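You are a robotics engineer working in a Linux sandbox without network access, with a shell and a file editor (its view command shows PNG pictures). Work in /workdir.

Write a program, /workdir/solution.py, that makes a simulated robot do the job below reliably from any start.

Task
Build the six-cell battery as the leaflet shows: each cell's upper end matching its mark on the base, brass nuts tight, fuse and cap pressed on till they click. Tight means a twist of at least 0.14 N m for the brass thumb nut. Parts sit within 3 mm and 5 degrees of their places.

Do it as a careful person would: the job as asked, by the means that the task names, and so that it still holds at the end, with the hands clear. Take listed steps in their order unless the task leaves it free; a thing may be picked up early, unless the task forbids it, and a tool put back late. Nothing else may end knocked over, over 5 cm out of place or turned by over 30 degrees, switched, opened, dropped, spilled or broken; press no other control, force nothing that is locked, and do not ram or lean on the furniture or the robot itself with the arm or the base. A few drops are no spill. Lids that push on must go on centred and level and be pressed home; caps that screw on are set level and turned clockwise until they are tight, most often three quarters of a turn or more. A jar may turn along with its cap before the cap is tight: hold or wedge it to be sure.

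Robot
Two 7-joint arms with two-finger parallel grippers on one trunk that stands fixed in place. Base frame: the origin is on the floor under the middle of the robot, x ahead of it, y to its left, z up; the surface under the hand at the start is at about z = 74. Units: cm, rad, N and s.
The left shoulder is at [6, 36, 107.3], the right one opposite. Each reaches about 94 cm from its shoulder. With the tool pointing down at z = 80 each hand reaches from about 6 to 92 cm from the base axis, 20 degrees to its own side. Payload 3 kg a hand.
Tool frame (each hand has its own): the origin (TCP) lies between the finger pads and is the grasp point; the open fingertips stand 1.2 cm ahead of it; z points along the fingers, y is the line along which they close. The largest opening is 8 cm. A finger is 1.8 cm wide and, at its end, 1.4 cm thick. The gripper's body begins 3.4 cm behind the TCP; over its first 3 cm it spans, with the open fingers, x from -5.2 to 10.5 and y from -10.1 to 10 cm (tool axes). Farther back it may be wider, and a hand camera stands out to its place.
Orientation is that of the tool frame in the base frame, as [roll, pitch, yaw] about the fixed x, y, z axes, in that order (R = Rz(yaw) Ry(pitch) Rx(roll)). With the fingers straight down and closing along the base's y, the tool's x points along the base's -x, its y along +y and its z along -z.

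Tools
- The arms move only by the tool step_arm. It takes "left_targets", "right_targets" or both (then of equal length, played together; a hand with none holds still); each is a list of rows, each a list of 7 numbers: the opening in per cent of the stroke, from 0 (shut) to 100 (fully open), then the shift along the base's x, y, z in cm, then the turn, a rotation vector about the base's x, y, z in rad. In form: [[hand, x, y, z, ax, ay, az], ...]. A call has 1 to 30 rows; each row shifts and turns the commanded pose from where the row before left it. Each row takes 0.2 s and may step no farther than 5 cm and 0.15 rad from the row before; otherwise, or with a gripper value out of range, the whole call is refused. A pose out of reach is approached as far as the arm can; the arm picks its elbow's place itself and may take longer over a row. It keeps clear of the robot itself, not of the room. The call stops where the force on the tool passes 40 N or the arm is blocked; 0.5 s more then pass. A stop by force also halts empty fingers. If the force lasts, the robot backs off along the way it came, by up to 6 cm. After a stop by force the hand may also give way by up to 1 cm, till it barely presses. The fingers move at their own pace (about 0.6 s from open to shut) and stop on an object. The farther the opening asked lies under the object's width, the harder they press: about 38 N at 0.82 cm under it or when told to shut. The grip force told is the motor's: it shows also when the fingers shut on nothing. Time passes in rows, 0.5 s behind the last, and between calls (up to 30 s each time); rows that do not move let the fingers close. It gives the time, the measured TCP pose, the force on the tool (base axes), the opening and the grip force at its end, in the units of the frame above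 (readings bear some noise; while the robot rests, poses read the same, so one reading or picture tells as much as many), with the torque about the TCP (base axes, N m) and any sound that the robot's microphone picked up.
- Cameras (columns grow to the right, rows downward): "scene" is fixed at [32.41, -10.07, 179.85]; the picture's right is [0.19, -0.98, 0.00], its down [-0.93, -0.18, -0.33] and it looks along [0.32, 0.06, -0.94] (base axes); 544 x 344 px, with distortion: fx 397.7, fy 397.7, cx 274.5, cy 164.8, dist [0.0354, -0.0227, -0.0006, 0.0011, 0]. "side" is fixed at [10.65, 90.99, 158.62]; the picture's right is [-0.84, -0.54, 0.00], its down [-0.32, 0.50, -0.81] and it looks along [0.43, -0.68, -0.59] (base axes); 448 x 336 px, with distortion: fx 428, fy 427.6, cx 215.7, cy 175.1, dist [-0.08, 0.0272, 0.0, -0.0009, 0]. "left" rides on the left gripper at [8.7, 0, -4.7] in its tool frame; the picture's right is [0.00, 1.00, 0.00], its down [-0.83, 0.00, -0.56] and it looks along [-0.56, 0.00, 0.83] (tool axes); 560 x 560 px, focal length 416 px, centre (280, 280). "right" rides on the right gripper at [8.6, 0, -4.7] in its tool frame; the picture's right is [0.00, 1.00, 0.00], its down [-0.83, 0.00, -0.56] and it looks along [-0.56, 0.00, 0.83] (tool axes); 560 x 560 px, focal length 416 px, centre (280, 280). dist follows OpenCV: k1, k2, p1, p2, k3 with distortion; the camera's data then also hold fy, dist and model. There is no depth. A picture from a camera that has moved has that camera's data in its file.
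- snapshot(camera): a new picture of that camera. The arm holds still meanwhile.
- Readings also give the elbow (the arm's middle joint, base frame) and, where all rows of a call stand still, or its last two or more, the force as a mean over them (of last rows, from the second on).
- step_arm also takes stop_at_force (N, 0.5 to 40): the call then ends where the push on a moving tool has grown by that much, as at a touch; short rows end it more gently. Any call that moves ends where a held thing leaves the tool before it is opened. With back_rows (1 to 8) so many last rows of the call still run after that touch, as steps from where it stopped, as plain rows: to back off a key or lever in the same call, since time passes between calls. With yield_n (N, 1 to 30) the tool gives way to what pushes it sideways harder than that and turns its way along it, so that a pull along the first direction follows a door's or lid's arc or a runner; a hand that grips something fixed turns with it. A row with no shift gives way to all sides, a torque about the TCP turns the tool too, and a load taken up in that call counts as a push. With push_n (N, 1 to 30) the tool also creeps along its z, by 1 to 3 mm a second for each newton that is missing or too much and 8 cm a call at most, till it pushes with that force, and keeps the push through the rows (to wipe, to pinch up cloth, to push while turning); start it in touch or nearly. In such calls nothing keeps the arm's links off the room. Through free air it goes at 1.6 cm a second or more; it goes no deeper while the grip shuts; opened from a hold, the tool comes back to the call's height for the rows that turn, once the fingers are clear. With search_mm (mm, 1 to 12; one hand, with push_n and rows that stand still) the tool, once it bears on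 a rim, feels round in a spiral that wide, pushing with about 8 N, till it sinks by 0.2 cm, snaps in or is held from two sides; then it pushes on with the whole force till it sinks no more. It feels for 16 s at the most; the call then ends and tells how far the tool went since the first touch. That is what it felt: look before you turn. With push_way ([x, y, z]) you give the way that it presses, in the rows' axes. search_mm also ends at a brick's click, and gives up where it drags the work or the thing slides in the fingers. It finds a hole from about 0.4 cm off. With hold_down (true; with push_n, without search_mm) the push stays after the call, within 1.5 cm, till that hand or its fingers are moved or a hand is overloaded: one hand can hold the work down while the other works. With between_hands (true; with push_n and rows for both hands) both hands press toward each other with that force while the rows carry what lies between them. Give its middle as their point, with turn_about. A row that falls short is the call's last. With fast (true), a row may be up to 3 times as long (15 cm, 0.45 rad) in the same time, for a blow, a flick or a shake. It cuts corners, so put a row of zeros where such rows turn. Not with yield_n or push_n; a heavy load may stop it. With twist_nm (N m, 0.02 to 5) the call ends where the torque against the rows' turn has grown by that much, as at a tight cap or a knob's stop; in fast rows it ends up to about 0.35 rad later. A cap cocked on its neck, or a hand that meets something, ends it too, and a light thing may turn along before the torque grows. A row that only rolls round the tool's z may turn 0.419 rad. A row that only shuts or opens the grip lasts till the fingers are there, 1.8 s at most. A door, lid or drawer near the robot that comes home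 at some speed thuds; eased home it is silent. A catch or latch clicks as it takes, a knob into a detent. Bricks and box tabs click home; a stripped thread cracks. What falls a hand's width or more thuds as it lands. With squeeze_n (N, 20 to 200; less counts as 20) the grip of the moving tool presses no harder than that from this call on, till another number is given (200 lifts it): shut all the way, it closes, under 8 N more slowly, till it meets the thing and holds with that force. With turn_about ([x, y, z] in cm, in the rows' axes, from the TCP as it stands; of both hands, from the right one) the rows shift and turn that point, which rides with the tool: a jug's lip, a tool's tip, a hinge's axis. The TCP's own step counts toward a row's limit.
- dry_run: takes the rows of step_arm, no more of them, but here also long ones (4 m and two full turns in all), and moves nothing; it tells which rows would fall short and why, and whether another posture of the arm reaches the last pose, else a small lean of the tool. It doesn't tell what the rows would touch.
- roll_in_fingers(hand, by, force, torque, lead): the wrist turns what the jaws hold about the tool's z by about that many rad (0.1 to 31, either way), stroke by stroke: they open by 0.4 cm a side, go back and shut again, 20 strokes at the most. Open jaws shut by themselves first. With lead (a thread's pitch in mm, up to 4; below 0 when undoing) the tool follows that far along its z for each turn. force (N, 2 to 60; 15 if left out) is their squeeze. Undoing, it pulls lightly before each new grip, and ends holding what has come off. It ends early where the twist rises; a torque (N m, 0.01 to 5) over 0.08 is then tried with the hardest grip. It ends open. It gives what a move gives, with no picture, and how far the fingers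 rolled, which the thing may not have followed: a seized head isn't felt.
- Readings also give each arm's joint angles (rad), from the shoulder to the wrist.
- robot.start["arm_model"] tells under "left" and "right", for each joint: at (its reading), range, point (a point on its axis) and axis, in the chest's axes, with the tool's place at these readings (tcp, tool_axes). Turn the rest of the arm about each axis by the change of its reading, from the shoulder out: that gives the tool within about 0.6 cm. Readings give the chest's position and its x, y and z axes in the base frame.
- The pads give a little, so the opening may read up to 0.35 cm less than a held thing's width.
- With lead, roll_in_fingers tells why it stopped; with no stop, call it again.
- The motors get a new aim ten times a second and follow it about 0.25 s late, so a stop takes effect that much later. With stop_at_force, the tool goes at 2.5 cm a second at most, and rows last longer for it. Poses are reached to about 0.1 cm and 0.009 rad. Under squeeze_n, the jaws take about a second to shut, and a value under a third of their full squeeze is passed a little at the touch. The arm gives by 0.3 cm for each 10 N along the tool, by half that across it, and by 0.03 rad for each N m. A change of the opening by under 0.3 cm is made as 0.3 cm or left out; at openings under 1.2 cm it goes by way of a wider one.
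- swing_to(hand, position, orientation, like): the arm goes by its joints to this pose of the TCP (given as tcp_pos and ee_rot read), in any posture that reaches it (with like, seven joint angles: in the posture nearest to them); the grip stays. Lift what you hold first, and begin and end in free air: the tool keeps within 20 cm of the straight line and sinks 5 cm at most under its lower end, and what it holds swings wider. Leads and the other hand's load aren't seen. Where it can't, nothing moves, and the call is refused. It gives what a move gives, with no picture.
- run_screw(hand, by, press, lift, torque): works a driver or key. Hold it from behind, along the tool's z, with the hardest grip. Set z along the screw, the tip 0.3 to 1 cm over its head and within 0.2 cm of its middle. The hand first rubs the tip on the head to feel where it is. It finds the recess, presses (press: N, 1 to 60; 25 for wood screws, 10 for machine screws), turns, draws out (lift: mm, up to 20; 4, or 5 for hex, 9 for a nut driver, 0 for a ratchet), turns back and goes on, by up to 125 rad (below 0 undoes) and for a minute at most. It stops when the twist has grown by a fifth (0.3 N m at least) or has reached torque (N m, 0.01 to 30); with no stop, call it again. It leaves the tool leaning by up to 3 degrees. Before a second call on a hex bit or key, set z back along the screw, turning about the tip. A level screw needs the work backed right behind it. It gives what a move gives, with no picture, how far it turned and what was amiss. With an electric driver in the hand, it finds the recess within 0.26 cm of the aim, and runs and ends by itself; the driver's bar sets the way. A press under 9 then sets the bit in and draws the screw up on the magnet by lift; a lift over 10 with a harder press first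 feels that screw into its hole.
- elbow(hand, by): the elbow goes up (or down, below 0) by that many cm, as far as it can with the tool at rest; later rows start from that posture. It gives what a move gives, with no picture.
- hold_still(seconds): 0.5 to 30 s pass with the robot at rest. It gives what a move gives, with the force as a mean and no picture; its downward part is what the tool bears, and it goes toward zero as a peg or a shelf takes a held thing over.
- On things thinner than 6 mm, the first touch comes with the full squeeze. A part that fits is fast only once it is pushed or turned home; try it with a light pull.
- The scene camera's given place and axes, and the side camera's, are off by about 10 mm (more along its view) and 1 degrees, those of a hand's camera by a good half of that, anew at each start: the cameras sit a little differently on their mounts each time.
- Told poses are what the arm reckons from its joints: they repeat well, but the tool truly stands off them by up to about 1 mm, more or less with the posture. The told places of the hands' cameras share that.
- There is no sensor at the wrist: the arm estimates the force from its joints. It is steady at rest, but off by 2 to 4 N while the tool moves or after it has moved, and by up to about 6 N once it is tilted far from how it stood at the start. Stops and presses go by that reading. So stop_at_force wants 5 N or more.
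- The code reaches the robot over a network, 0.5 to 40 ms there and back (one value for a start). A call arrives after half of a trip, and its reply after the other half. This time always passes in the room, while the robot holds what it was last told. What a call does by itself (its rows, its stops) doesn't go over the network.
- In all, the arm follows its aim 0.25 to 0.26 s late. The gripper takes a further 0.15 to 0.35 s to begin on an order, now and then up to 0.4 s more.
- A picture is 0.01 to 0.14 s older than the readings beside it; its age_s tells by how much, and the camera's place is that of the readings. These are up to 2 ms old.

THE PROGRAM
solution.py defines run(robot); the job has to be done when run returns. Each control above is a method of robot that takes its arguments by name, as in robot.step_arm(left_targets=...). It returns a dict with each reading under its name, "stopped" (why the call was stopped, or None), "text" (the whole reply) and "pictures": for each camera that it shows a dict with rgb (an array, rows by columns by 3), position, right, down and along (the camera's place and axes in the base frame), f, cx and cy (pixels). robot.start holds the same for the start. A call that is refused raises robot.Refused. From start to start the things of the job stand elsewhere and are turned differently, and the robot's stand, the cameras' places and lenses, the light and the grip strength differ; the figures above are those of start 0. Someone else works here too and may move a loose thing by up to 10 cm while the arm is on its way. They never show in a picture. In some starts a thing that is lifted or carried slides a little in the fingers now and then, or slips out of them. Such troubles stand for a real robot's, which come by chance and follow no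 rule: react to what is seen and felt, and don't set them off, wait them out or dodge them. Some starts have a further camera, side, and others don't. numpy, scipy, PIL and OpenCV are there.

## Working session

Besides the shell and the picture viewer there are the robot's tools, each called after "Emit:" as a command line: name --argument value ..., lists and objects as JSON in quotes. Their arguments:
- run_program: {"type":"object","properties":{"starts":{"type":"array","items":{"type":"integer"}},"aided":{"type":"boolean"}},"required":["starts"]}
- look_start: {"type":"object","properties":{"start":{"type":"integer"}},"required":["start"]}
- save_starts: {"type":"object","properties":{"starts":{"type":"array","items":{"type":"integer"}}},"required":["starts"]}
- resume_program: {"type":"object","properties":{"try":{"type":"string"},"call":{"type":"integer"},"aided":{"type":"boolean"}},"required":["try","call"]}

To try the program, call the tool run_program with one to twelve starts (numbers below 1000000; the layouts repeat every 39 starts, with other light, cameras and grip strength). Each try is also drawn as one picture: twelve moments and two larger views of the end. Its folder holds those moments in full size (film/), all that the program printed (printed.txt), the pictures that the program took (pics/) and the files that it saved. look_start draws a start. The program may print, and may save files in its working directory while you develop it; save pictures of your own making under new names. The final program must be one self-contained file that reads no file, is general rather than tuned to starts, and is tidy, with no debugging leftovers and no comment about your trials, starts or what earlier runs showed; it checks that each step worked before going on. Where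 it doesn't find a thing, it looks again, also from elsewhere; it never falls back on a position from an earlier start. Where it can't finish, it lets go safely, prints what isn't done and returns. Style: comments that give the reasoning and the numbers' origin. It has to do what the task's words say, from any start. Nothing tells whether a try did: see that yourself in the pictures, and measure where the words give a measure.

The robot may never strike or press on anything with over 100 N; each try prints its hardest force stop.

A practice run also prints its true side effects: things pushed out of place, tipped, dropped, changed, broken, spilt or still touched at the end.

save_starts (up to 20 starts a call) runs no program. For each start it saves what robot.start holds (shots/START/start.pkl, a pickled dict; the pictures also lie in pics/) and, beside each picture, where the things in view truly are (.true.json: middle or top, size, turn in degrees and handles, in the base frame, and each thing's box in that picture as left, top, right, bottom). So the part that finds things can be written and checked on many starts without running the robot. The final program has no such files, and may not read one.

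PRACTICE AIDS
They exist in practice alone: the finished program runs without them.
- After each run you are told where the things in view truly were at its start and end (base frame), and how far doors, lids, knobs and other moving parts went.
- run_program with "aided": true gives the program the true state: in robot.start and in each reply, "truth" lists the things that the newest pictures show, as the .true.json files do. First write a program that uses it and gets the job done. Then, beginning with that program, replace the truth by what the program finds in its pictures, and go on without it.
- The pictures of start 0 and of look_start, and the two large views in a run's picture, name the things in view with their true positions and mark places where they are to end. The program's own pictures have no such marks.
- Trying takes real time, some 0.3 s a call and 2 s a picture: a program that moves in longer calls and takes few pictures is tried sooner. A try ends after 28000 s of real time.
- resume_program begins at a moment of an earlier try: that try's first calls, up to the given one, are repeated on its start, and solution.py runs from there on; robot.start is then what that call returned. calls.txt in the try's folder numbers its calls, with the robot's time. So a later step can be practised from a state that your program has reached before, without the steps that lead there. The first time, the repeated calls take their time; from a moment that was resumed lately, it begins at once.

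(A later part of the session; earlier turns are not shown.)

```bash
cd /workdir && grep -n "def locate" -A 75 src/i_build.py && grep -n "BUILT" src/*.py | head -40
```

```text
25:    def locate(self, views, hidden_by=(), firm=False):
26-        """Measure the battery. Once the cover is on, it is the top that matters, not the base.
27-
28-        firm takes its height and level as known, which leaves less doubt about its place."""
29-        battery = self.bench.battery
30-        covered = any(step.kind is COVER for step in STEPS[:self.done])
31-        shape = [prism for prism in battery.kind.shape if prism.high > 8.9 or not covered]
32-        hidden_by = [*hidden_by, *self.bench.hiding(battery)]
33-        guess = level((*battery.pose[:2, 3], TABLE), yaw_of(battery.pose))
34-        spread = np.array([1, 1, 0.002, 1e-4, 1e-4, 0.1] if firm else [1, 1, 0.5, 0.015, 0.015, 0.1])
35-        narrow = (0.6, 0.3, 0.15, 0.07, 0.05)
36-        # Turning a nut may have swung the battery clockwise about that post.
37-        swung = [guess @ level((x, 0, 0), -angle * DEG) @ pose((-x, 0, 0))
38-                 for angle in (4, 9, 15) * covered for x in (-POST_X, POST_X)]
39-        where, score = guess, 0.0
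40-        for start, reaches in [(guess, narrow), (guess, (1.8, 1.2, *narrow)), *[(start, narrow) for start in swung]]:
41-            found = confirm(battery.kind, views, start, spread * reaches[0], reaches, hidden_by,
42-                            start @ pose((0, 0, 9 * covered)), shape)
43-            where, score = max((where, score), found, key=lambda fit: fit[1])
44-            if score > (PLAIN if covered else 2 * PRESENT):
45-                break
46-        log('LOCATE', len(views), round(score, 2), round(score, 2), where[:3, 3], difference(battery.pose, where))  #DBG
47-        if score < PRESENT:
48-            raise Trouble('the battery is no longer where it was')
49-        battery.pose = where
50-
51-    def height_of(self, step, where):
52-        """How high the higher foot of a part stands over the base's underside."""
53-        return apply(inverse(self.bench.battery.pose), step.feet(where))[:, 2].max()
54-
55-    def put_on(self, arm, step):
56-        """Put the part in the hand in its place. False if that can't be done as it is held."""
57-        battery = self.bench.battery
58-        for aim in AIMS[self.misses % len(AIMS)]:
59-            # A small part that was not taken squarely from a flat top is measured poorly,
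60-            # so it is only tried like that when taking it afresh has not helped.
61-            if step.kind in SMALL and not arm.load.square and self.misses < 3:
62-                break
63-            put = self.bench.best_put(arm, step)
64-            log('PUT', arm.side, step.kind.name, aim, put)  #DBG
65-            if not put:
66-                return False
67-            spin, release = put
68-
69-            def tool_at(z):
70-                tool = step.place(battery.pose, z, spin) @ inverse(arm.held)
71-                return shifted(tool, aim[0] * np.cross(tool[:3, 1], EZ) + aim[1] * tool[:3, 1])
72-
73-            over = max(step.mouth, POST_TOP) + 1.0
74-            views = self.views_from(arm, tool_at(over) @ pose((0, 0, -2.5)), 6)
75-            self.locate(views, firm=step.kind in SMALL)
76-            self.go(arm, tool_at(over))
77-            self.measure_load(arm)
78-            arm.move(tool_at(over))
79-            if not arm.move(tool_at(step.mouth + 0.45), pace=1, stop_at_force=8):
80-                continue
81-            # Part and battery are now in one picture, so the camera's errors are the same for both.
82-            self.locate([*views, self.measure_load(arm)], firm=step.kind in SMALL)
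83-            arm.settle(tool_at(step.mouth + 0.45), step.feet(arm.held))
84-            log('AT', apply(inverse(battery.pose), step.feet(arm.pose @ arm.held)).ravel())  #DBG
85-            # The arm gives by 0.03 cm for each newton, so it is aimed that much past the seat.
86-            last = release if release > step.seat else step.seat - 0.03 * step.force - 0.1
87-            first = step.mouth - 2 * step.bite if step.kind.long else last
88-            self.rig.heard = ''
89-            arm.move(shifted(arm.aim, (first - step.mouth - 0.45) * EZ), pace=0.2, stop_at_force=step.force)
90-            # A strip that has missed a post swings in the fingers with hardly any force, so look.
91-            self.measure_load(arm)
92-            height = self.height_of(step, arm.pose @ arm.held)
93-            log('IN', round(height, 2), self.rig.clicked)  #DBG
94-            if height < step.mouth - step.bite or self.rig.clicked:
95-                if step.kind.long:
96-                    now = self.height_of(step, arm.aim @ arm.held)
97-                    arm.move(shifted(arm.aim, (last - now) * EZ), pace=0.5, stop_at_force=step.force)
98-                    log('DOWN TO', round(self.height_of(step, arm.pose @ arm.held), 2))  #DBG
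99-                self.released = True
100-                if step.kind is NUT:
src/_dbg.py:43:    return p and (BUILT.index(p.kind) if p.kind in BUILT else p.kind.name, {k: v for k, v in p.__dict__.items() if k != 'kind'})
src/_dbg.py:46:    p = Part(BUILT[t[0]] if isinstance(t[0], int) else [k for k in KIT if k.name == t[0]][0], None)
src/_dbg.py:75:        if a.load and a.load.kind in BUILT: a.load = b.battery
src/g_plan.py:88:    kind = BASE if part.kind in BUILT else part.kind
src/g_plan.py:159:BUILT = [BASE]
src/g_plan.py:162:    BUILT.append(Kind('base', BUILT[-1].shape + next_step.shape, 1, floor=0.25,
src/g_plan.py:163:                      sign=len(BUILT[-1].shape) if next_step.kind is COVER else BUILT[-1].sign))
src/g_plan.py:399:        finished = Relief(self.room, [Part(BUILT[-1], self.battery.pose), *[p for p in self.loose if p is not part]])
src/g_plan.py:435:        relief, fuse = Relief(self.room, [Part(BUILT[-1], base.pose)]), STEPS[-2]
src/g_plan.py:468:        built = Part(BUILT[-1], self.battery.pose)
src/h_job.py:128:        for kind in BUILT[self.done:self.done + 2]:
src/h_job.py:139:        self.bench.battery = Part(BUILT[self.done], ends[0])
src/i_build.py:397:            self.bench.battery.kind = BUILT[self.done]
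```

```bash
cd /workdir && cat tmp/g258.py && cat tmp/sub.py && diff old/src_final2/g_plan.py src/g_plan.py; cat src/c_parts.py
```

```text
from dev import *
run='runs/057_start258/pics/'
fs=[f for f in sorted(glob.glob(run+'*_right.png'),key=lambda f:int(f.split('/')[-1].split('_')[0])) if not f.split('/')[-1].startswith('000')]
ns=[int(f.split('/')[-1].split('_')[0]) for f in fs]
cam=Camera()
def V(k,width=8.0):
    p=loadpic(fs[k][:-4]); v=View(p,cam); v.solids=finger_solids(v.tool,width); return v
first=[V(k) for k in range(22)]
cam.white=table_colour([v.rgb for v in first[:12]])
for k,v in enumerate(first): print(ns[k],v.tool[:3,3],end=' ')
base=level((69.8,3.8,74),172*DEG)
close=first[12:19]
views=close+best_views(BASE,first[:12],base)
where,share=fit(BASE.shape,views,base,[1,1,0.002,0.003,0.003,0.1],(1.5,1,*(0.5,0.25,0.1,0.05)*3),with_mount=True)
print('\nCAL',share,where[:3,3],difference(np.eye(4),cam.mount))
kind=BUILT[8]; step=STEPS[8]
def locate(views,g,shape=None):
    spread=np.array([1,1,0.5,0.015,0.015,0.1]); guess=level((*g[:2,3],TABLE),yaw_of(g)); best=(guess,0)
    for reaches in ((0.6, 0.3, 0.15, 0.07, 0.05), (1.8, 1.2, 0.6, 0.3, 0.15, 0.07, 0.05)):
        best=max(best,confirm(kind,views,guess,spread*reaches[0],reaches,[],guess,shape or kind.shape),key=lambda f:f[1])
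        if best[1]>0.44: break
    return best
g=level((68.6,0,74),-97*DEG); ims=[]
for n in (784,804,818,852,872,891,926,942,957,993,1012,1031):
    k=ns.index(n); A,B,C,D,E=[V(k+d,2.75) for d in (-2,-1,0,1,2)]
    # guess from the tool: 4 cm toward the camera
    t=D.tool; ax=t[:3,0]*(1,1,0); yaw=np.arctan2(ax[1],ax[0]); mid=t[:3,3]-4*unit(ax)
    g=level((*mid[:2],74),yaw)
    held=inverse(t)@level((*mid[:2],74+11.25),yaw)
    def inhand(v,held):
        pads=v.tool@pose((0,0,0.6)); w,s=confirm(GREY,[v],v.tool@held,[0.3,0.1,0.3,0.01,0.1,0.01],(0.3,0.15,0.07,0.04),(),pads); return inverse(v.tool)@w,s
    held,s=inhand(C,held); held,s=inhand(D,held)
    for v in (A,B,D): v.solids+=Part(GREY,v.tool@held).solids()
    b,sb=locate([A,B],g); b,sb=locate([A,B,D],b)
    h2,s2=inhand(E,held)
    rigid=[copy.copy(p) for p in kind.shape]
    for p in rigid[len(BUILT[2].shape):]: p.paint=None
    b2,sb2=locate([A,B],g,rigid); b2,sb2=locate([A,B,D],b2,rigid)
    print('      no cells %.2f'%sb2,b2[:3,3],rotvec_of(b2[:3,:3]@turn(-yaw_of(b2)*EZ))/DEG,'feet',apply(inverse(b2),step.feet(E.tool@h2)).ravel())
    print(n,'bat %.2f'%sb,b[:3,3],rotvec_of(b[:3,:3]@turn(-yaw_of(b)*EZ))/DEG,'feet',apply(inverse(b),step.feet(E.tool@h2)).ravel())
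    if n in (784,1031):
        ims+=[cv2.resize(draw(v,kind.shape,b,2,crop=False,img=draw(v,GREY.shape,v.tool@held,2,crop=False) if v is D else None),(700,700),interpolation=cv2.INTER_AREA) for v in (A,D)]
cv2.imwrite('pics/a.png',np.vstack([np.hstack(ims[:2]),np.hstack(ims[2:])]))
def sub(f, a, b, n=1):
    f='/workdir/src/'+f; s=open(f).read(); assert s.count(a)>=1, (f,a); assert n!=1 or s.count(a)==1,(f,a,s.count(a)); open(f,'w').write(s.replace(a,b))
def between(f, a, b, new):
    f='/workdir/src/'+f; s=open(f).read(); i=s.index(a); j=s.index(b,i) if b else len(s); open(f,'w').write(s[:i]+new+s[j:])
156c156,157
<          Step(FUSE, FUSE_X, 11.7, 0.6, 10.5, 14), Step(CAP, SOCKET_X, 10.8, 0.2, 10.1, 10)]
---
>          # The fuse's catch stops it 8 mm in, and the arm then gives way by up to 3 mm.
>          Step(FUSE, FUSE_X, 11.7, 0.3, 10.5, 14), Step(CAP, SOCKET_X, 10.8, 0.2, 10.1, 10)]
# ---------------------------------------------------------------------------
# The kit, as measured in close-up pictures. In each part's frame z is up from its
# underside, and x runs along the battery.
# ---------------------------------------------------------------------------

# The table top's height, as the task tells it.
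TABLE = 74.0


class Kind:
    """A kind of part: its prisms, the main body first.

    alike: how many turns about its z look the same (0 if it is round).
    sign: the prism that gives it away from above.
    floor: the least score that counts as a find; a clear view scores twice that."""

    def __init__(self, name, shape, alike, sign=0, floor=0.36):
        self.name, self.shape, self.alike, self.sign, self.floor = name, shape, alike, sign, floor
        self.faces = [prism.faces(0.25) for prism in shape]
        self.surface = np.vstack(self.faces)[:, :3]
        self.middle = np.r_[shape[0].corners.mean(0), (shape[0].low + shape[0].high) / 2]
        self.corners = self.surface[ConvexHull(self.surface).vertices]
        self.long = np.ptp(self.surface[:, 0]) > 10

    def lie(self, where):
        """The part's pose in the frame of the side that it rests on: its own frame if it is upright.

        Otherwise a strip still runs along x; any other part's top points along x, or down."""
        up = where[2, :3]
        if not toppled(where):
            return np.eye(4)
        if self.long:
            return self.resting(turn(np.round(np.arctan2(up[1], up[2]) / np.pi * 2) * np.pi / 2 * EX))
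        side = unit(up * (1, 1, 0))
        if self.alike:
            side = np.sign(side) * np.eye(3)[np.abs(side).argmax()]
        return self.resting(turn(np.pi * EX) if up[2] < -0.7 else np.array([EZ, np.cross(side, EZ), side]))

    def resting(self, axes):
        """The pose with these axes that stands on the origin, with its middle over it."""
        return pose(-np.r_[axes[:2] @ self.middle, (self.corners @ axes[2]).min()], axes)

    def rest_frame(self, where):
        return where @ inverse(self.lie(where))

    def flat(self, where, height=None):
        """The nearest pose that rests flat on a side: at a height, or with the middle where it is."""
        lie = self.lie(where)
        frame = level(apply(where, self.middle), yaw_of(self.rest_frame(where))) @ pose(-apply(lie, self.middle))
        return (frame if height is None else at_height(frame, height)) @ lie

    def over_table(self, where):
        return shifted(where, max(TABLE - apply(where, self.corners)[:, 2].min(), 0) * EZ)

    def lies(self):
        """The ways to rest: upright, on a side, upside down. The fuse and the black holder have two like faces."""
        if self is BOARD:
            # On its side, it leans on its fuse block.
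            return [self.resting(turn(roll * DEG * EX)) for roll in (0, 115, -115, 180)]
        turns = [0 * EX, *[np.pi / 2 * EY] * (not self.long), *[np.pi / 2 * EX] * bool(self.alike),
                 *[np.pi * EX] * (self not in (FUSE, BLACK))]
        return [self.lie(pose(axes=turn(rotvec))) for rotvec in turns]

    def turned(self, where, rotvec):
        """The pose turned about the part's middle, in the axes of its rest frame."""
        return where @ pose(self.middle, turn(rotvec @ self.lie(where)[:3, :3])) @ pose(-self.middle)


def toppled(where):
    return where[2, 2] < 0.7


POST_X, POST_TOP, NUT_SEAT = 8.2, 10.8, 10.0
CELL_X = np.arange(6) * 2.4 - 6
MARK_Y = -2.0
SOCKET_X, FUSE_X = -4.0, 3.2
POST_HOLES = [circle(0.56, (x, 0)) for x in (-POST_X, POST_X)]
POCKETS = [circle(2.17, (x, 0)) for x in CELL_X]
PADS = [outline(3.8, 1.2, 0.45, (x, 0)) for x in (-4.8, 0, 4.8)]
WINDOWS = [outline(1.72, 0.95, 0, (SOCKET_X, 0)), outline(3.76, 1.52, 0, (FUSE_X, 0))]
POSTS = [rod('metal', 0.5, 1.0, POST_TOP - 0.1, (x, 0)) for x in (-POST_X, POST_X)]


def cell(name, bottom, top):
    return Kind(name, [rod('green', 2.1, 1.1, 5.9), rod(bottom, 2.1, 0.08, 1.1), rod(top, 2.1, 5.9, 6.9),
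                       rod(top, 1.9, 6.95, 7.0, rims=[circle(0.96)])], 0, sign=2, floor=0.24)


BASE = Kind('base', [Prism('orange', 19.2, 5.2, 0.2, 1.0, 0.6,
                           rims=[outline(1.8, 0.9, 0, (x, MARK_Y)) for x in CELL_X]), *POSTS], 1)
LINK = Kind('link strip', [Prism('blue', 18, 2.8, 0, 0.6, 0.3, rims=POST_HOLES + PADS, under=POST_HOLES)], 2)
BLACK = Kind('black holder', [Prism('black', 18, 2.8, 0, 1.2, 0.3, rims=POST_HOLES + POCKETS,
                                    under=POST_HOLES + POCKETS)], 2)
GREY = Kind('grey holder', [Prism('grey', 18, 2.8, 0, 1.2, 0.3, under=POST_HOLES + POCKETS,
                                  rims=POST_HOLES + [circle(1.58, (x, 0)) for x in CELL_X])], 2)
BOARD = Kind('contact board', [
    Prism('green', 18, 2.8, 0, 0.2, 0.3, under=POST_HOLES,
          rims=POST_HOLES + [outline(0.84, 1.4, 0, (x, 0)) for x in (-6.4, 6.4)]),
    Prism('brass', 1.6, 0.84, 0.2, 2.0, 0.05, (SOCKET_X, 0), spacing=0.15),
    Prism('black', 3.6, 1.4, 0.2, 1.7, 0.1, (FUSE_X, 0))], 1, floor=0.3)
COVER = Kind('cover', [Prism('orange', 18.4, 3.2, 0, 1.0, 0.5, rims=POST_HOLES + WINDOWS,
                             under=POST_HOLES + WINDOWS)], 1)
# All that tells these two from their plain undersides: the link strip's pads, the cover's line of print.
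TOP_MARKS = {LINK: PADS, COVER: [outline(3.4, 0.3, 0, (-0.9, 0), spacing=0.08)]}
# Cells are named for the end that is up: red is plus, black is minus.
PLUS, MINUS = cell('plus cell', 'black', 'red'), cell('minus cell', 'red', 'black')
NUT = Kind('nut', [rod('brass', 1.98, 0.38, 1.12, spacing=0.15),
                   rod('brass', 1.3, 0, 0.38, spacing=0.15, under=[circle(0.61)]),
                   rod('brass', 1.88, 1.14, 1.2, rims=[circle(0.61)], spacing=0.1)], 0)
CAP = Kind('cap', [Prism('red', 2.15, 1.35, 0.03, 1.56, 0.17, spacing=0.12, under=[outline(1.7, 0.92, spacing=0.12)])],
           2, floor=0.42)
# The fuse is described lying flat, with its blades along +y; FUSE_UP stands it on its body's foot.
FUSE = Kind('fuse', [Prism('purple', 2.85, 1.95, 0.03, 0.87, 0.05, (0, -0.6), spacing=0.15),
                     *[Prism('metal', 0.8, 1.2, 0.39, 0.51, 0, (x, 1.0), spacing=0.15) for x in (-0.8, 0.8)]], 1)
FUSE_UP = pose(axes=turn(-np.pi / 2 * EX)) @ pose((0, -0.4, -0.45))
CELLS, SMALL = (PLUS, MINUS), (NUT, CAP, FUSE)
# Tall parts come first: knowing them tells which views of the others are hidden.
KIT = (*CELLS, LINK, BLACK, GREY, BOARD, COVER, *SMALL)


class Part:
    def __init__(self, kind, where):
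        self.kind, self.pose = kind, where
        # Whether it has been measured from close by, and found to lie flat.
        self.inspected, self.square = False, False

    @property
    def middle(self):
        return apply(self.pose, self.kind.middle)

    @property
    def points(self):
        return apply(self.pose, self.kind.surface)

    def solids(self, margin=0.1):
        shape = [rod(None, 2.1, 0, 7)] if self.kind in CELLS else self.kind.shape
        return [prism.solid(self.pose, margin) for prism in shape]

    def gap(self, points):
        """The least distance from this part's surface to any of the points."""
        return np.min(cKDTree(self.points).query(points)[0])
```

```bash
cd /workdir && cat src/b_vision.py && sed -n 1,30p src/i_build.py && sed -n 100,175p src/g_plan.py && grep -n "def confirm" -A 30 src/*.py
```

```text
# ---------------------------------------------------------------------------
# Pictures and colours
# ---------------------------------------------------------------------------

# Each paint: hue (degrees, middle and half width), range of saturation and range of
# brightness, all after dividing by the table top's colour as the same camera sees it.
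PAINTS = {
    'orange': ((23, 8), (0.58, 1.1), (0.25, 9)),
    'red': ((0, 11), (0.48, 1.1), (0.15, 9)),
    'brass': ((41, 12), (0.52, 1.1), (0.20, 9)),
    'green': ((133, 27), (0.28, 1.1), (0.12, 9)),
    'blue': ((220, 12), (0.42, 1.1), (0.18, 9)),
    'purple': ((272, 18), (0.28, 1.1), (0.18, 9)),
    'wood': ((37, 11), (0.22, 0.60), (0.20, 9)),
    'black': (None, (-1, 0.40), (-1, 0.42)),
    'grey': ((220, 40), (0.05, 0.22), (0.50, 9)),
    'neutral': (None, (-1, 0.045), (0.50, 9)),
    'metal': (None, (-1, 0.25), (0.30, 9)),
    'table': (None, (-1, 0.12), (0.62, 1.4)),
}


def ramp(value, low, high, soft):
    """1 well inside low..high, 0 well outside, one half on the limits."""
    return np.clip(np.minimum(value - low, high - value) / soft + 0.5, 0, 1)


def likeness(colours, paint):
    """How much balanced colours (an array of rows x columns x 3) look like a paint."""
    hue, saturation, value = np.moveaxis(cv2.cvtColor(colours, cv2.COLOR_RGB2HSV), -1, 0)
    hues, saturations, values = PAINTS[paint]
    result = ramp(saturation, *saturations, 0.06) * ramp(value, *values, 0.1)
    if hues:
        result *= ramp((hue - hues[0] + 180) % 360 - 180, -hues[1], hues[1], 5)
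    return result


# A hand camera's usual told pose in its tool's frame, from the readings.
CAMERA = pose((8.572, 0, -4.748), turn(-0.5975 * EY) @ turn(np.pi / 2 * EZ))


def table_colour(images):
    """The commonest bright colour: the table top, which fills most of any view from above."""
    pixels = np.log(np.concatenate([rgb[::8, ::8].reshape(-1, 3) for rgb in images]) + 1.0)
    bright = pixels[pixels.mean(1) > np.percentile(pixels.mean(1), 40)]
    colour = np.median(bright, axis=0)
    for _ in range(4):
        colour = np.median(bright[np.ptp(bright - colour, axis=1) < 0.15], axis=0)
    return np.exp(colour).astype(np.float32)


class Camera:
    """What is learnt about a hand camera: its told pose on the tool, the error of that, its idea of white."""

    def __init__(self):
        self.seat, self.mount = CAMERA, np.eye(4)
        self.white = np.full(3, 160, np.float32)
        self.calibrated = False


class View:
    """A hand camera's picture, its told pose, and its pose after the mount's correction."""

    def __init__(self, picture, camera, solids=()):
        axes = np.column_stack([picture[k] for k in ('right', 'down', 'along')])
        self.told = pose(picture['position'], Rotation.from_matrix(axes).as_matrix())
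        self.camera = camera
        self.f = picture['f']
        # The told centre counts from the picture's corner, arrays from the first pixel's middle.
        self.centre = np.array([picture['cx'], picture['cy']]) - 0.5
        self.rgb = picture['rgb']
        self.size = np.array(self.rgb.shape[1::-1])
        self.solids = list(solids)

    @property
    def tool(self):
        return self.told @ inverse(self.camera.seat)

    @property
    def pose(self):
        return self.told @ self.camera.mount

    def project(self, points):
        local = apply(inverse(self.pose), points)
        return self.centre + self.f * local[..., :2] / np.maximum(local[..., 2:], 1e-3)

    def ray(self, pixels):
        xy = (np.asarray(pixels, float) - self.centre) / self.f
        return unit(np.concatenate([xy, np.ones_like(xy[..., :1])], -1) @ self.pose[:3, :3].T)

    def inside(self, pixels, margin=2):
        return np.all((pixels > margin) & (pixels < self.size - 1 - margin), axis=-1)

    def colours(self, pixels):
        """Balanced colours at an array (rows x columns x 2) of pixel places."""
        return cv2.remap(self.rgb, pixels.astype(np.float32), None, cv2.INTER_LINEAR,
                         borderMode=cv2.BORDER_REPLICATE) / self.camera.white

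    def sees(self, points, solids=()):
        """Which points lie in the picture with no finger, nor any of solids, in front."""
        free = self.inside(self.project(points))
        for solid in [*self.solids, *solids]:
            free &= ~blocks(solid, points, self.pose[:3, 3])
        return free


# ---------------------------------------------------------------------------
# Shapes: every part is a few upright prisms, with rims (holes, prints) on top or underneath
# ---------------------------------------------------------------------------

def outline(length, width, radius=0.0, at=(0, 0), spacing=0.25):
    """Points round a rectangle with rounded corners, and the outward normals there."""
    points, normals = [], []
    half = np.array([length, width]) / 2 - radius
    for k, corner in enumerate([(1, 1), (-1, 1), (-1, -1), (1, -1)]):
        count = max(int(radius * np.pi / 2 / spacing), 3) if radius else 0
        for angle in (k + (np.arange(count) + 0.5) / max(count, 1)) * np.pi / 2:
            normal = np.array([np.cos(angle), np.sin(angle)])
            points.append(half * corner + radius * normal)
            normals.append(normal)
        normal = np.round([-np.sin(k * np.pi / 2), np.cos(k * np.pi / 2)])
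        along = np.array([-normal[1], normal[0]])
        span = 2 * half[k % 2]
        count = max(int(span / spacing), 2) if span > 1e-6 else 0
        for s in (np.arange(count) + 0.5) / max(count, 1) * span:
            points.append(half * corner + radius * normal + s * along)
            normals.append(normal)
    return np.array(points) + at, np.array(normals)


def circle(diameter, at=(0, 0)):
    return outline(diameter, diameter, diameter / 2, at, spacing=min(0.2, diameter / 6))


class Prism:
    def __init__(self, paint, length, width, low, high, radius=0.0, at=(0, 0), rims=(),
                 spacing=0.25, under=()):
        self.paint, self.low, self.high, self.radius = paint, low, high, radius
        self.rims, self.under = rims, under
        self.points, self.normals = outline(length, width, radius, at, spacing)
        self.spacing = spacing
        self.corners = at + np.array([(1, 1), (-1, 1), (-1, -1), (1, -1)]) * (
            np.array([length, width]) / 2 - radius)
        # For hiding what is behind it, eight sides are near enough to any outline.
        sides = np.array([(np.cos(a), np.sin(a), 0) for a in np.arange(8) * np.pi / 4])
        self.planes = np.vstack([sides, EZ, -EZ])
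        self.offsets = np.r_[(self.corners @ sides[:, :2].T).max(0) + radius, high, -low]

    def moved(self, x, z):
        other = copy.copy(self)
        other.low, other.high = self.low + z, self.high + z
        other.points, other.corners = self.points + (x, 0), self.corners + (x, 0)
        other.rims, other.under = [(points + (x, 0), normals) for points, normals in self.rims], ()
        other.offsets = self.offsets + self.planes @ (x, 0, z)
        return other

    def faces(self, spacing):
        """Rows of (point, outward normal) all over the prism, but not within any rim."""
        def within(xy, points, normals, margin):
            return np.all(xy @ normals.T < np.sum(points * normals, axis=1) + margin, axis=1)

        def spread(low, high):
            count = int((high - low) / spacing) + 1
            return low + (np.arange(count) + 0.5) / count * (high - low)

        grid = np.array(list(itertools.product(*map(spread, self.points.min(0), self.points.max(0)))))
        rows = []
        for z, up, rims in ((self.high, 1, self.rims), (self.low, -1, self.under)):
            xy = grid[within(grid, self.points, self.normals, -0.05)]
            for rim in rims:
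                xy = xy[~within(xy, *rim, 0.1)]
            rows.append(np.c_[xy, np.tile([z, 0, 0, up], (len(xy), 1))])
        side = np.c_[self.points, self.normals][::max(int(spacing / self.spacing), 1)]
        rows += [np.insert(side, (2, 4), (z, 0), axis=1) for z in spread(self.low, self.high)]
        return np.vstack(rows)

    def solid(self, where, margin=0.0):
        planes = self.planes @ where[:3, :3].T
        return planes, self.offsets + planes @ where[:3, 3] + margin

    def edges(self, eye):
        """Rows of (point, tangent, way into the painted face, 1 if on the silhouette)."""
        rows = []

        def add(xy, z, normals, inward, outer):
            n = np.c_[normals, np.zeros(len(xy))]
            rows.append(np.c_[xy, np.full(len(xy), z), np.cross(EZ, n), inward(n),
                              np.broadcast_to(outer, len(xy))])

        facing = np.sum(self.normals * (eye[:2] - self.points), axis=1) > 0
        for z, out, rims in ((self.high, 1, self.rims), (self.low, -1, self.under)):
            if (eye[2] - z) * out > 0:
                add(self.points, z, self.normals, lambda n: -n, ~facing)
                for points, normals in rims:
                    add(points, z, normals, lambda n: n, 0)
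            else:
                add(self.points[facing], z, self.normals[facing], lambda n: 0 * n - out * EZ, 1)
        # The two upright lines where the sides turn away from the eye.
        way = self.corners - eye[:2]
        reach = np.linalg.norm(way, axis=1)
        heights = np.arange(self.low + 0.15, self.high - 0.1, 0.25)
        if reach.min() > self.radius + 0.3 and len(heights) > 2 and facing.any():
            ahead = np.arctan2(*way.mean(0)[::-1])
            bearing = wrap(np.arctan2(way[:, 1], way[:, 0]) - ahead)
            for side in (1, -1):
                grazing = side * bearing + np.arcsin(self.radius / reach)
                k = grazing.argmax()
                angle = ahead + side * (grazing[k] + np.pi / 2)
                normal = np.array([np.cos(angle), np.sin(angle), 0])
                foot = self.corners[k] + self.radius * normal[:2]
                rows.append(np.array([[*foot, z, *EZ, *-normal, 1] for z in heights]))
        return np.vstack(rows)


def rod(paint, diameter, low, high, at=(0, 0), rims=(), spacing=0.2, under=()):
    return Prism(paint, diameter, diameter, low, high, diameter / 2, at, rims, spacing, under)


def blocks(solid, points, eye):
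    """Which of the sight lines from points to the eye pass through a convex solid."""
    planes, offsets = solid
    room = offsets - points @ planes.T
    rate = (eye - points) @ planes.T
    when = room / np.where(np.abs(rate) < 1e-9, 1e-9, rate)
    enter = np.where(rate < -1e-9, when, 0).max(-1)
    leave = np.where(rate >= -1e-9, when, 1).min(-1)
    return np.maximum(enter, 0) < np.minimum(leave, 1)


# ---------------------------------------------------------------------------
# Fitting a shape's edges to pictures
# ---------------------------------------------------------------------------

def find_edges(view, shape, where, reach, hidden_by=()):
    """Search reach cm to both sides of each visible edge point for the edge in the picture.

    Returns rows of (point in the shape's frame, pixel found, normal in the picture,
    weight, offset from the expected pixel)."""
    eye = apply(inverse(where), view.pose[:3, 3])
    own = [prism.solid(where, -0.04) for prism in shape]
    found = [np.zeros((0, 9))]
    for k, prism in enumerate(shape):
        if prism.paint is None:
            continue
        edges = prism.edges(eye)
        edges = edges[view.sees(apply(where, edges[:, :3]), [*own[:k], *own[k + 1:], *hidden_by])]
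        if not len(edges):
            continue
        pixel, ahead, inner = (view.project(apply(where, edges[:, :3] + 0.01 * step))
                               for step in (0, edges[:, 3:6], edges[:, 6:9]))
        tangent = unit(ahead - pixel)
        normal = np.c_[tangent[:, 1], -tangent[:, 0]]
        normal *= -np.sign(np.sum(normal * (inner - pixel), axis=1, keepdims=True))
        scale = view.f / np.linalg.norm(edges[:, :3] - eye, axis=1).mean()
        span = max(reach * scale, 2.0)
        # Half-pixel steps along the normal; three lines side by side lessen the grain.
        steps = np.arange(-int(2 * span) - 6, int(2 * span) + 7) / 2
        lines = (pixel[:, None, None] + normal[:, None, None] * steps[:, None, None]
                 + tangent[:, None, None] * np.array([-1, 0, 1])[:, None])
        profile = view.colours(lines.reshape(len(pixel), -1, 2))
        profile = profile.reshape(len(pixel), -1, 3, 3).mean(2)
        painted = cv2.blur(likeness(profile, prism.paint), (3, 1))
        # The square root lets an edge between two dark colours count as well.
        soft = cv2.GaussianBlur(np.sqrt(profile + 0.02), (5, 1), 1.0)
        slope = np.linalg.norm(soft[:, 7:-5] - soft[:, 5:-7], axis=2)
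        within, beyond = painted[:, 2:-10], painted[:, 10:-2]
        score = (np.sqrt(slope) * (0.1 + within) * (1 - 0.8 * beyond * edges[:, 9:])
                 * np.exp(-0.5 * (steps[6:-6] / span) ** 2))
        peak = (slope[:, 1:-1] >= slope[:, :-2]) & (slope[:, 1:-1] >= slope[:, 2:])
        best = (score[:, 1:-1] * peak).argmax(1) + 1
        row = np.arange(len(best))
        before, top, after = (slope[row, best + i] for i in (-1, 0, 1))
        offset = steps[6 + best] + np.clip(
            0.25 * (after - before) / np.maximum(2 * top - before - after, 1e-6), -0.5, 0.5)
        # Sheen can wash the paint out, so a sharp edge counts for something without it.
        weight = (np.clip((top - 0.012) / 0.06, 0, 1) * (0.3 + 0.7 * within[row, best])
                  * peak[row, best - 1])
        pixel = pixel + normal * offset[:, None]
        found.append(np.c_[edges[:, :3], pixel, normal, weight * view.inside(pixel), offset])
    return np.vstack(found)


def edge_equations(view, where, found):
    """Misses in pixels, and their derivatives by a nudge of the shape and of the camera."""
    to_camera = inverse(view.pose) @ where
    local = apply(to_camera, found[:, :3])
    flat = local[:, :2] / local[:, 2:]
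    normal = found[:, 5:7]
    miss = np.sum((view.centre + view.f * flat - found[:, 3:5]) * normal, axis=1)
    by_point = view.f / local[:, 2:] * np.c_[normal, -np.sum(normal * flat, axis=1)]
    in_shape = by_point @ to_camera[:3, :3]
    return (miss, np.c_[in_shape, np.cross(found[:, :3], in_shape)],
            -np.c_[by_point, np.cross(local, by_point)])


def fit(shape, views, guess, spread, reaches, hidden_by=(), frame=None, with_mount=False):
    """The pose at which the shape's edges lie on the views' edges, and the share that do.

    spread tells how far the guess may be off along and about the axes of frame (or its own).
    with_mount also corrects the camera's mount, which all the views share."""
    where, camera = guess, views[0].camera
    seen_from = np.eye(4) if frame is None else inverse(frame) @ guess
    carry = np.eye(12)
    carry[:3, :3] = carry[3:6, 3:6] = seen_from[:3, :3]
    carry[:3, 3:6] = np.cross(seen_from[:3, 3], seen_from[:3, :3].T).T
    free = 12 if with_mount else 6
    # The mount is told to be off by some 6 mm, more along its view, and 0.6 degrees.
    prior = ((carry.T / np.r_[spread, 0.6, 0.6, 1.0, [0.012] * 3] ** 2) @ carry)[:free, :free]
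    for reach in reaches:
        found = [find_edges(view, shape, where, reach, hidden_by) for view in views]
        for _ in range(4):
            parts = [edge_equations(view, where, f) for view, f in zip(views, found)]
            miss, by_shape, by_camera = (np.concatenate(p) for p in zip(*parts))
            weight = np.concatenate(found)[:, 7]
            if weight.sum() < 5:
                return guess, 0.0
            # Cauchy weights, as wide as the better half of the misses.
            width = max(np.median(np.abs(miss[weight > 0.5 * weight.max()])) * 1.5, 0.4)
            weight = weight / (width ** 2 + miss ** 2) / 4
            slopes = np.c_[by_shape, by_camera][:, :free]
            off = np.r_[difference(guess, where), difference(np.eye(4), camera.mount)][:free]
            step = -np.linalg.solve((slopes.T * weight) @ slopes + prior, slopes.T @ (weight * miss) + prior @ off)
            where = nudged(where, step[:6])
            if with_mount:
                camera.mount = nudged(camera.mount, step[6:])
    # An edge counts within a pixel, or from close by within the 0.4 mm that the shapes are good to.
    near = np.abs(miss) < np.maximum(0.04 * np.linalg.norm(by_shape[:, :3], axis=1), 1.0)
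    return where, float(np.mean(near & (np.concatenate(found)[:, 7] > 0.25)))


# ---------------------------------------------------------------------------
# Building the battery
# ---------------------------------------------------------------------------

# The posts' thread moves a nut by this much for each turn; a stroke uses most of the wrist's range.
PITCH, NUT_STROKE = 0.08, 300 * DEG
# The TCP over a nut's underside, so that the fingertips keep 2 mm off the cover, and the opening round it.
NUT_GRIP, NUT_OPENING = 1.4 * EZ, 3.0
# The twist that the task asks for. The wrist's estimate of it wanders by 0.1 N m, so it can only
# tell a seated nut from a free one.
TIGHT = 0.14
# Where a part is aimed when it didn't go in: off by most of the 1 mm that the chamfers catch, and
# first across the line of closing, which is the way that the camera looks and measures worst.
# Each row is for one hold: a part that is set down and taken afresh is known best.
AIMS = [[(0, 0), (0.09, 0), (-0.09, 0)], [(0, 0), (0, 0.09), (0, -0.09)], [(0, 0), (0.18, 0), (-0.18, 0)]]


class Job(Handling):
    def __init__(self, robot):
        super().__init__(robot)
        # Whether the bench has to be looked over, and whether this step's part has been let go in its place.
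        self.stale, self.released = True, False
        self.tight, self.misses = False, 0

    def locate(self, views, hidden_by=(), firm=False):
        """Measure the battery. Once the cover is on, it is the top that matters, not the base.

        firm takes its height and level as known, which leaves less doubt about its place."""
        battery = self.bench.battery
        covered = any(step.kind is COVER for step in STEPS[:self.done])
    hand, fingers = apply(tool, HAND), apply(tool, finger_points(opening))
    if headroom(relief.narrow, hand) < 0.3 or headroom(relief.narrow, fingers) < -0.15:
        return None
    room = headroom(relief.wide, hand)
    return (0.5 * np.clip(1.2 - room, 0, 1) + 4 * (room < 0.3) + 0.3 * (headroom(relief.wide, fingers) < -0.15)
            + 1.5 * np.clip(0.5 - headroom(relief.clutter, hand), 0, 2.5)
            + 1.5 * np.clip(-0.2 - headroom(relief.clutter, fingers), 0, 1.5))


def strain(arm, tool):
    """A cost for how near a pose is to the ends of the arm's reach and of its wrist's turn."""
    cramped = max(33 - distance(tool[:2, 3], arm.shoulder[:2]), 0)
    return 0.1 * (max(4 - arm.reach_left(tool), 0) + cramped) + 0.15 * (arm.wrist_turn(tool) / np.pi * 2) ** 2


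class Step:
    """A part's place on the battery; heights are its underside's, over the base's underside.

    It meets the battery at mouth, is on its way in once it is bite lower, and ends at seat.
    force is what that may take."""

    def __init__(self, kind, x, mouth, bite, seat, force):
        self.kind, self.x, self.mouth, self.bite, self.seat, self.force = kind, x, mouth, bite, seat, force
        self.upright = FUSE_UP if kind is FUSE else np.eye(4)
        shape = [Prism('purple', 2.85, 0.84, 0, 1.95, 0.05)] if kind is FUSE else kind.shape
        self.shape = [prism.moved(x, seat) for prism in shape]

    def place(self, battery, z, spin=0.0):
        """The part's pose at a height. It stays level: a fitted lean is mostly the fit's error."""
        return level(apply(battery, (self.x, 0, z)), yaw_of(battery) + spin) @ self.upright

    def feet(self, where):
        """The points of the part's underside that have to be right: its holes, or its middle."""
        return apply(where @ inverse(self.upright), np.outer((-1, 1), EX) * (POST_X if self.kind.long else 0.3))

    def spins(self, arm, battery, held):
        """The turns about the upright at which the part may go on."""
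        if self.kind in (BOARD, COVER):
            return [0.0]
        tool = self.place(battery, self.mouth) @ inverse(held)
        if self.kind is NUT:
            # As far anticlockwise as the wrist goes, ready for the first stroke.
            return [150 * DEG - arm.wrist_turn(tool)]
        # The fingers that hold a cell have to stand across the row.
        spin = yaw_of(battery) + np.pi / 2 - np.arctan2(tool[1, 1], tool[0, 1]) if self.kind in CELLS else 0.0
        return [spin, spin + np.pi]


# The leaflet's order. The base's marks read + - + - + - along x, and the board's socket and
# the cover's small window go to the + end. Seats follow from the parts' thicknesses.
MARKS = (PLUS, MINUS) * 3
STEPS = [Step(LINK, 0, POST_TOP, 0.6, 1.0, 7), Step(BLACK, 0, POST_TOP, 0.6, 1.6, 7),
         *[Step(kind, x, 2.8, 0.6, 1.6, 12) for kind, x in zip(MARKS, CELL_X)],
         Step(GREY, 0, POST_TOP, 0.6, 7.6, 8), Step(BOARD, 0, POST_TOP, 0.6, 8.8, 7),
         Step(COVER, 0, POST_TOP, 0.6, 9.0, 7),
         *[Step(NUT, x, POST_TOP, 0.15, NUT_SEAT, 12) for x in (POST_X, -POST_X)],
         # The fuse's catch stops it 8 mm in, and the arm then gives way by up to 3 mm.
         Step(FUSE, FUSE_X, 11.7, 0.3, 10.5, 14), Step(CAP, SOCKET_X, 10.8, 0.2, 10.1, 10)]
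# The battery after so many steps.
BUILT = [BASE]
for next_step in STEPS:
    # From above, it is the cover that gives the battery away, once that is on.
    BUILT.append(Kind('base', BUILT[-1].shape + next_step.shape, 1, floor=0.25,
                      sign=len(BUILT[-1].shape) if next_step.kind is COVER else BUILT[-1].sign))


def puts(arm, held, step, battery, relief):
    """(cost, spin, height of release) for all clear ways to put a held part on, cheapest first."""
    found = []
    for spin in step.spins(arm, battery, held):
        tool = step.place(battery, step.seat, spin) @ inverse(held)
        # A nut is turned by the wrist, so it needs upright fingers; a fuse lay flat, so it can't have them.
        if abs(tool[2, 1]) > 0.12 or lean_of(tool) > {NUT: 4, FUSE: 72}.get(step.kind, 25) * DEG:
            continue
        # Only with the camera on top are the fuse's blades and its slots both seen edge on.
        if step.kind is FUSE and tool[2, 0] < 0:
src/d_find.py:92:def confirm(kind, views, guess, spread, reaches, hidden_by=(), frame=None, shape=None):
src/d_find.py-93-    """Fit a part that is known to be near the guess: its pose, and a score from 0 to 1.
src/d_find.py-94-
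src/d_find.py-95-    From close by, glare may cover a whole face, so the paint only makes half of the score."""
src/d_find.py-96-    where, share = fit(shape or kind.shape, views, guess, spread, reaches, hidden_by, frame)
src/d_find.py-97-    return where, share * (1 + painted_share(kind, views, where, hidden_by)) / 2
src/d_find.py-98-
src/d_find.py-99-
src/d_find.py-100-def best_views(kind, views, where, hidden_by=(), count=5):
src/d_find.py-101-    """The views that show a part largest and whole."""
src/d_find.py-102-    points = apply(where, kind.surface[::len(kind.surface) // 30])
src/d_find.py-103-    merit = [view.sees(points, hidden_by).mean() ** 2 / distance(view.pose[:3, 3], where[:3, 3]) for view in views]
src/d_find.py-104-    return [views[k] for k in np.argsort(merit)[::-1][:count] if merit[k] > 0.2 * max(merit)]
src/d_find.py-105-
src/d_find.py-106-
src/d_find.py-107-def starting_poses(kind, guess):
src/d_find.py-108-    """Where to start a fit: flat, as guessed, a shelf higher or lower, turned, or leaning on some edge."""
src/d_find.py-109-    flat = kind.flat(guess)
src/d_find.py-110-    guesses = [guess] if tilt_of(kind.rest_frame(guess)) < 0.02 else [guess, flat][::1 if kind.long else -1]
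src/d_find.py-111-    guesses += [shifted(flat, EZ * z) for z in (-0.6, 0.6) if kind.rest_frame(flat)[2, 3] + z > TABLE - 0.4]
src/d_find.py-112-    if kind in (LINK, BLACK, GREY, BOARD, COVER):
src/d_find.py-113-        guesses += [kind.turned(flat, EX * roll) for roll in (0.3, -0.3, 0.6, -0.6)]
src/d_find.py-114-    if kind in CELLS and toppled(guess):
src/d_find.py-115-        guesses += [flat @ pose(EZ * z) for z in (-0.8, 0.8)]
src/d_find.py-116-    if kind in (CAP, FUSE) or kind is NUT and toppled(guess):
src/d_find.py-117-        guesses += [kind.turned(flat, EZ * yaw) for yaw in (0.8, -0.8, 1.6)]
src/d_find.py-118-    if kind in SMALL:
src/d_find.py-119-        guesses += [kind.turned(flat, turn(EZ * bearing) @ EX * 0.5) for bearing in np.arange(6) * np.pi / 3]
src/d_find.py-120-    return guesses
src/d_find.py-121-
src/d_find.py-122-
```

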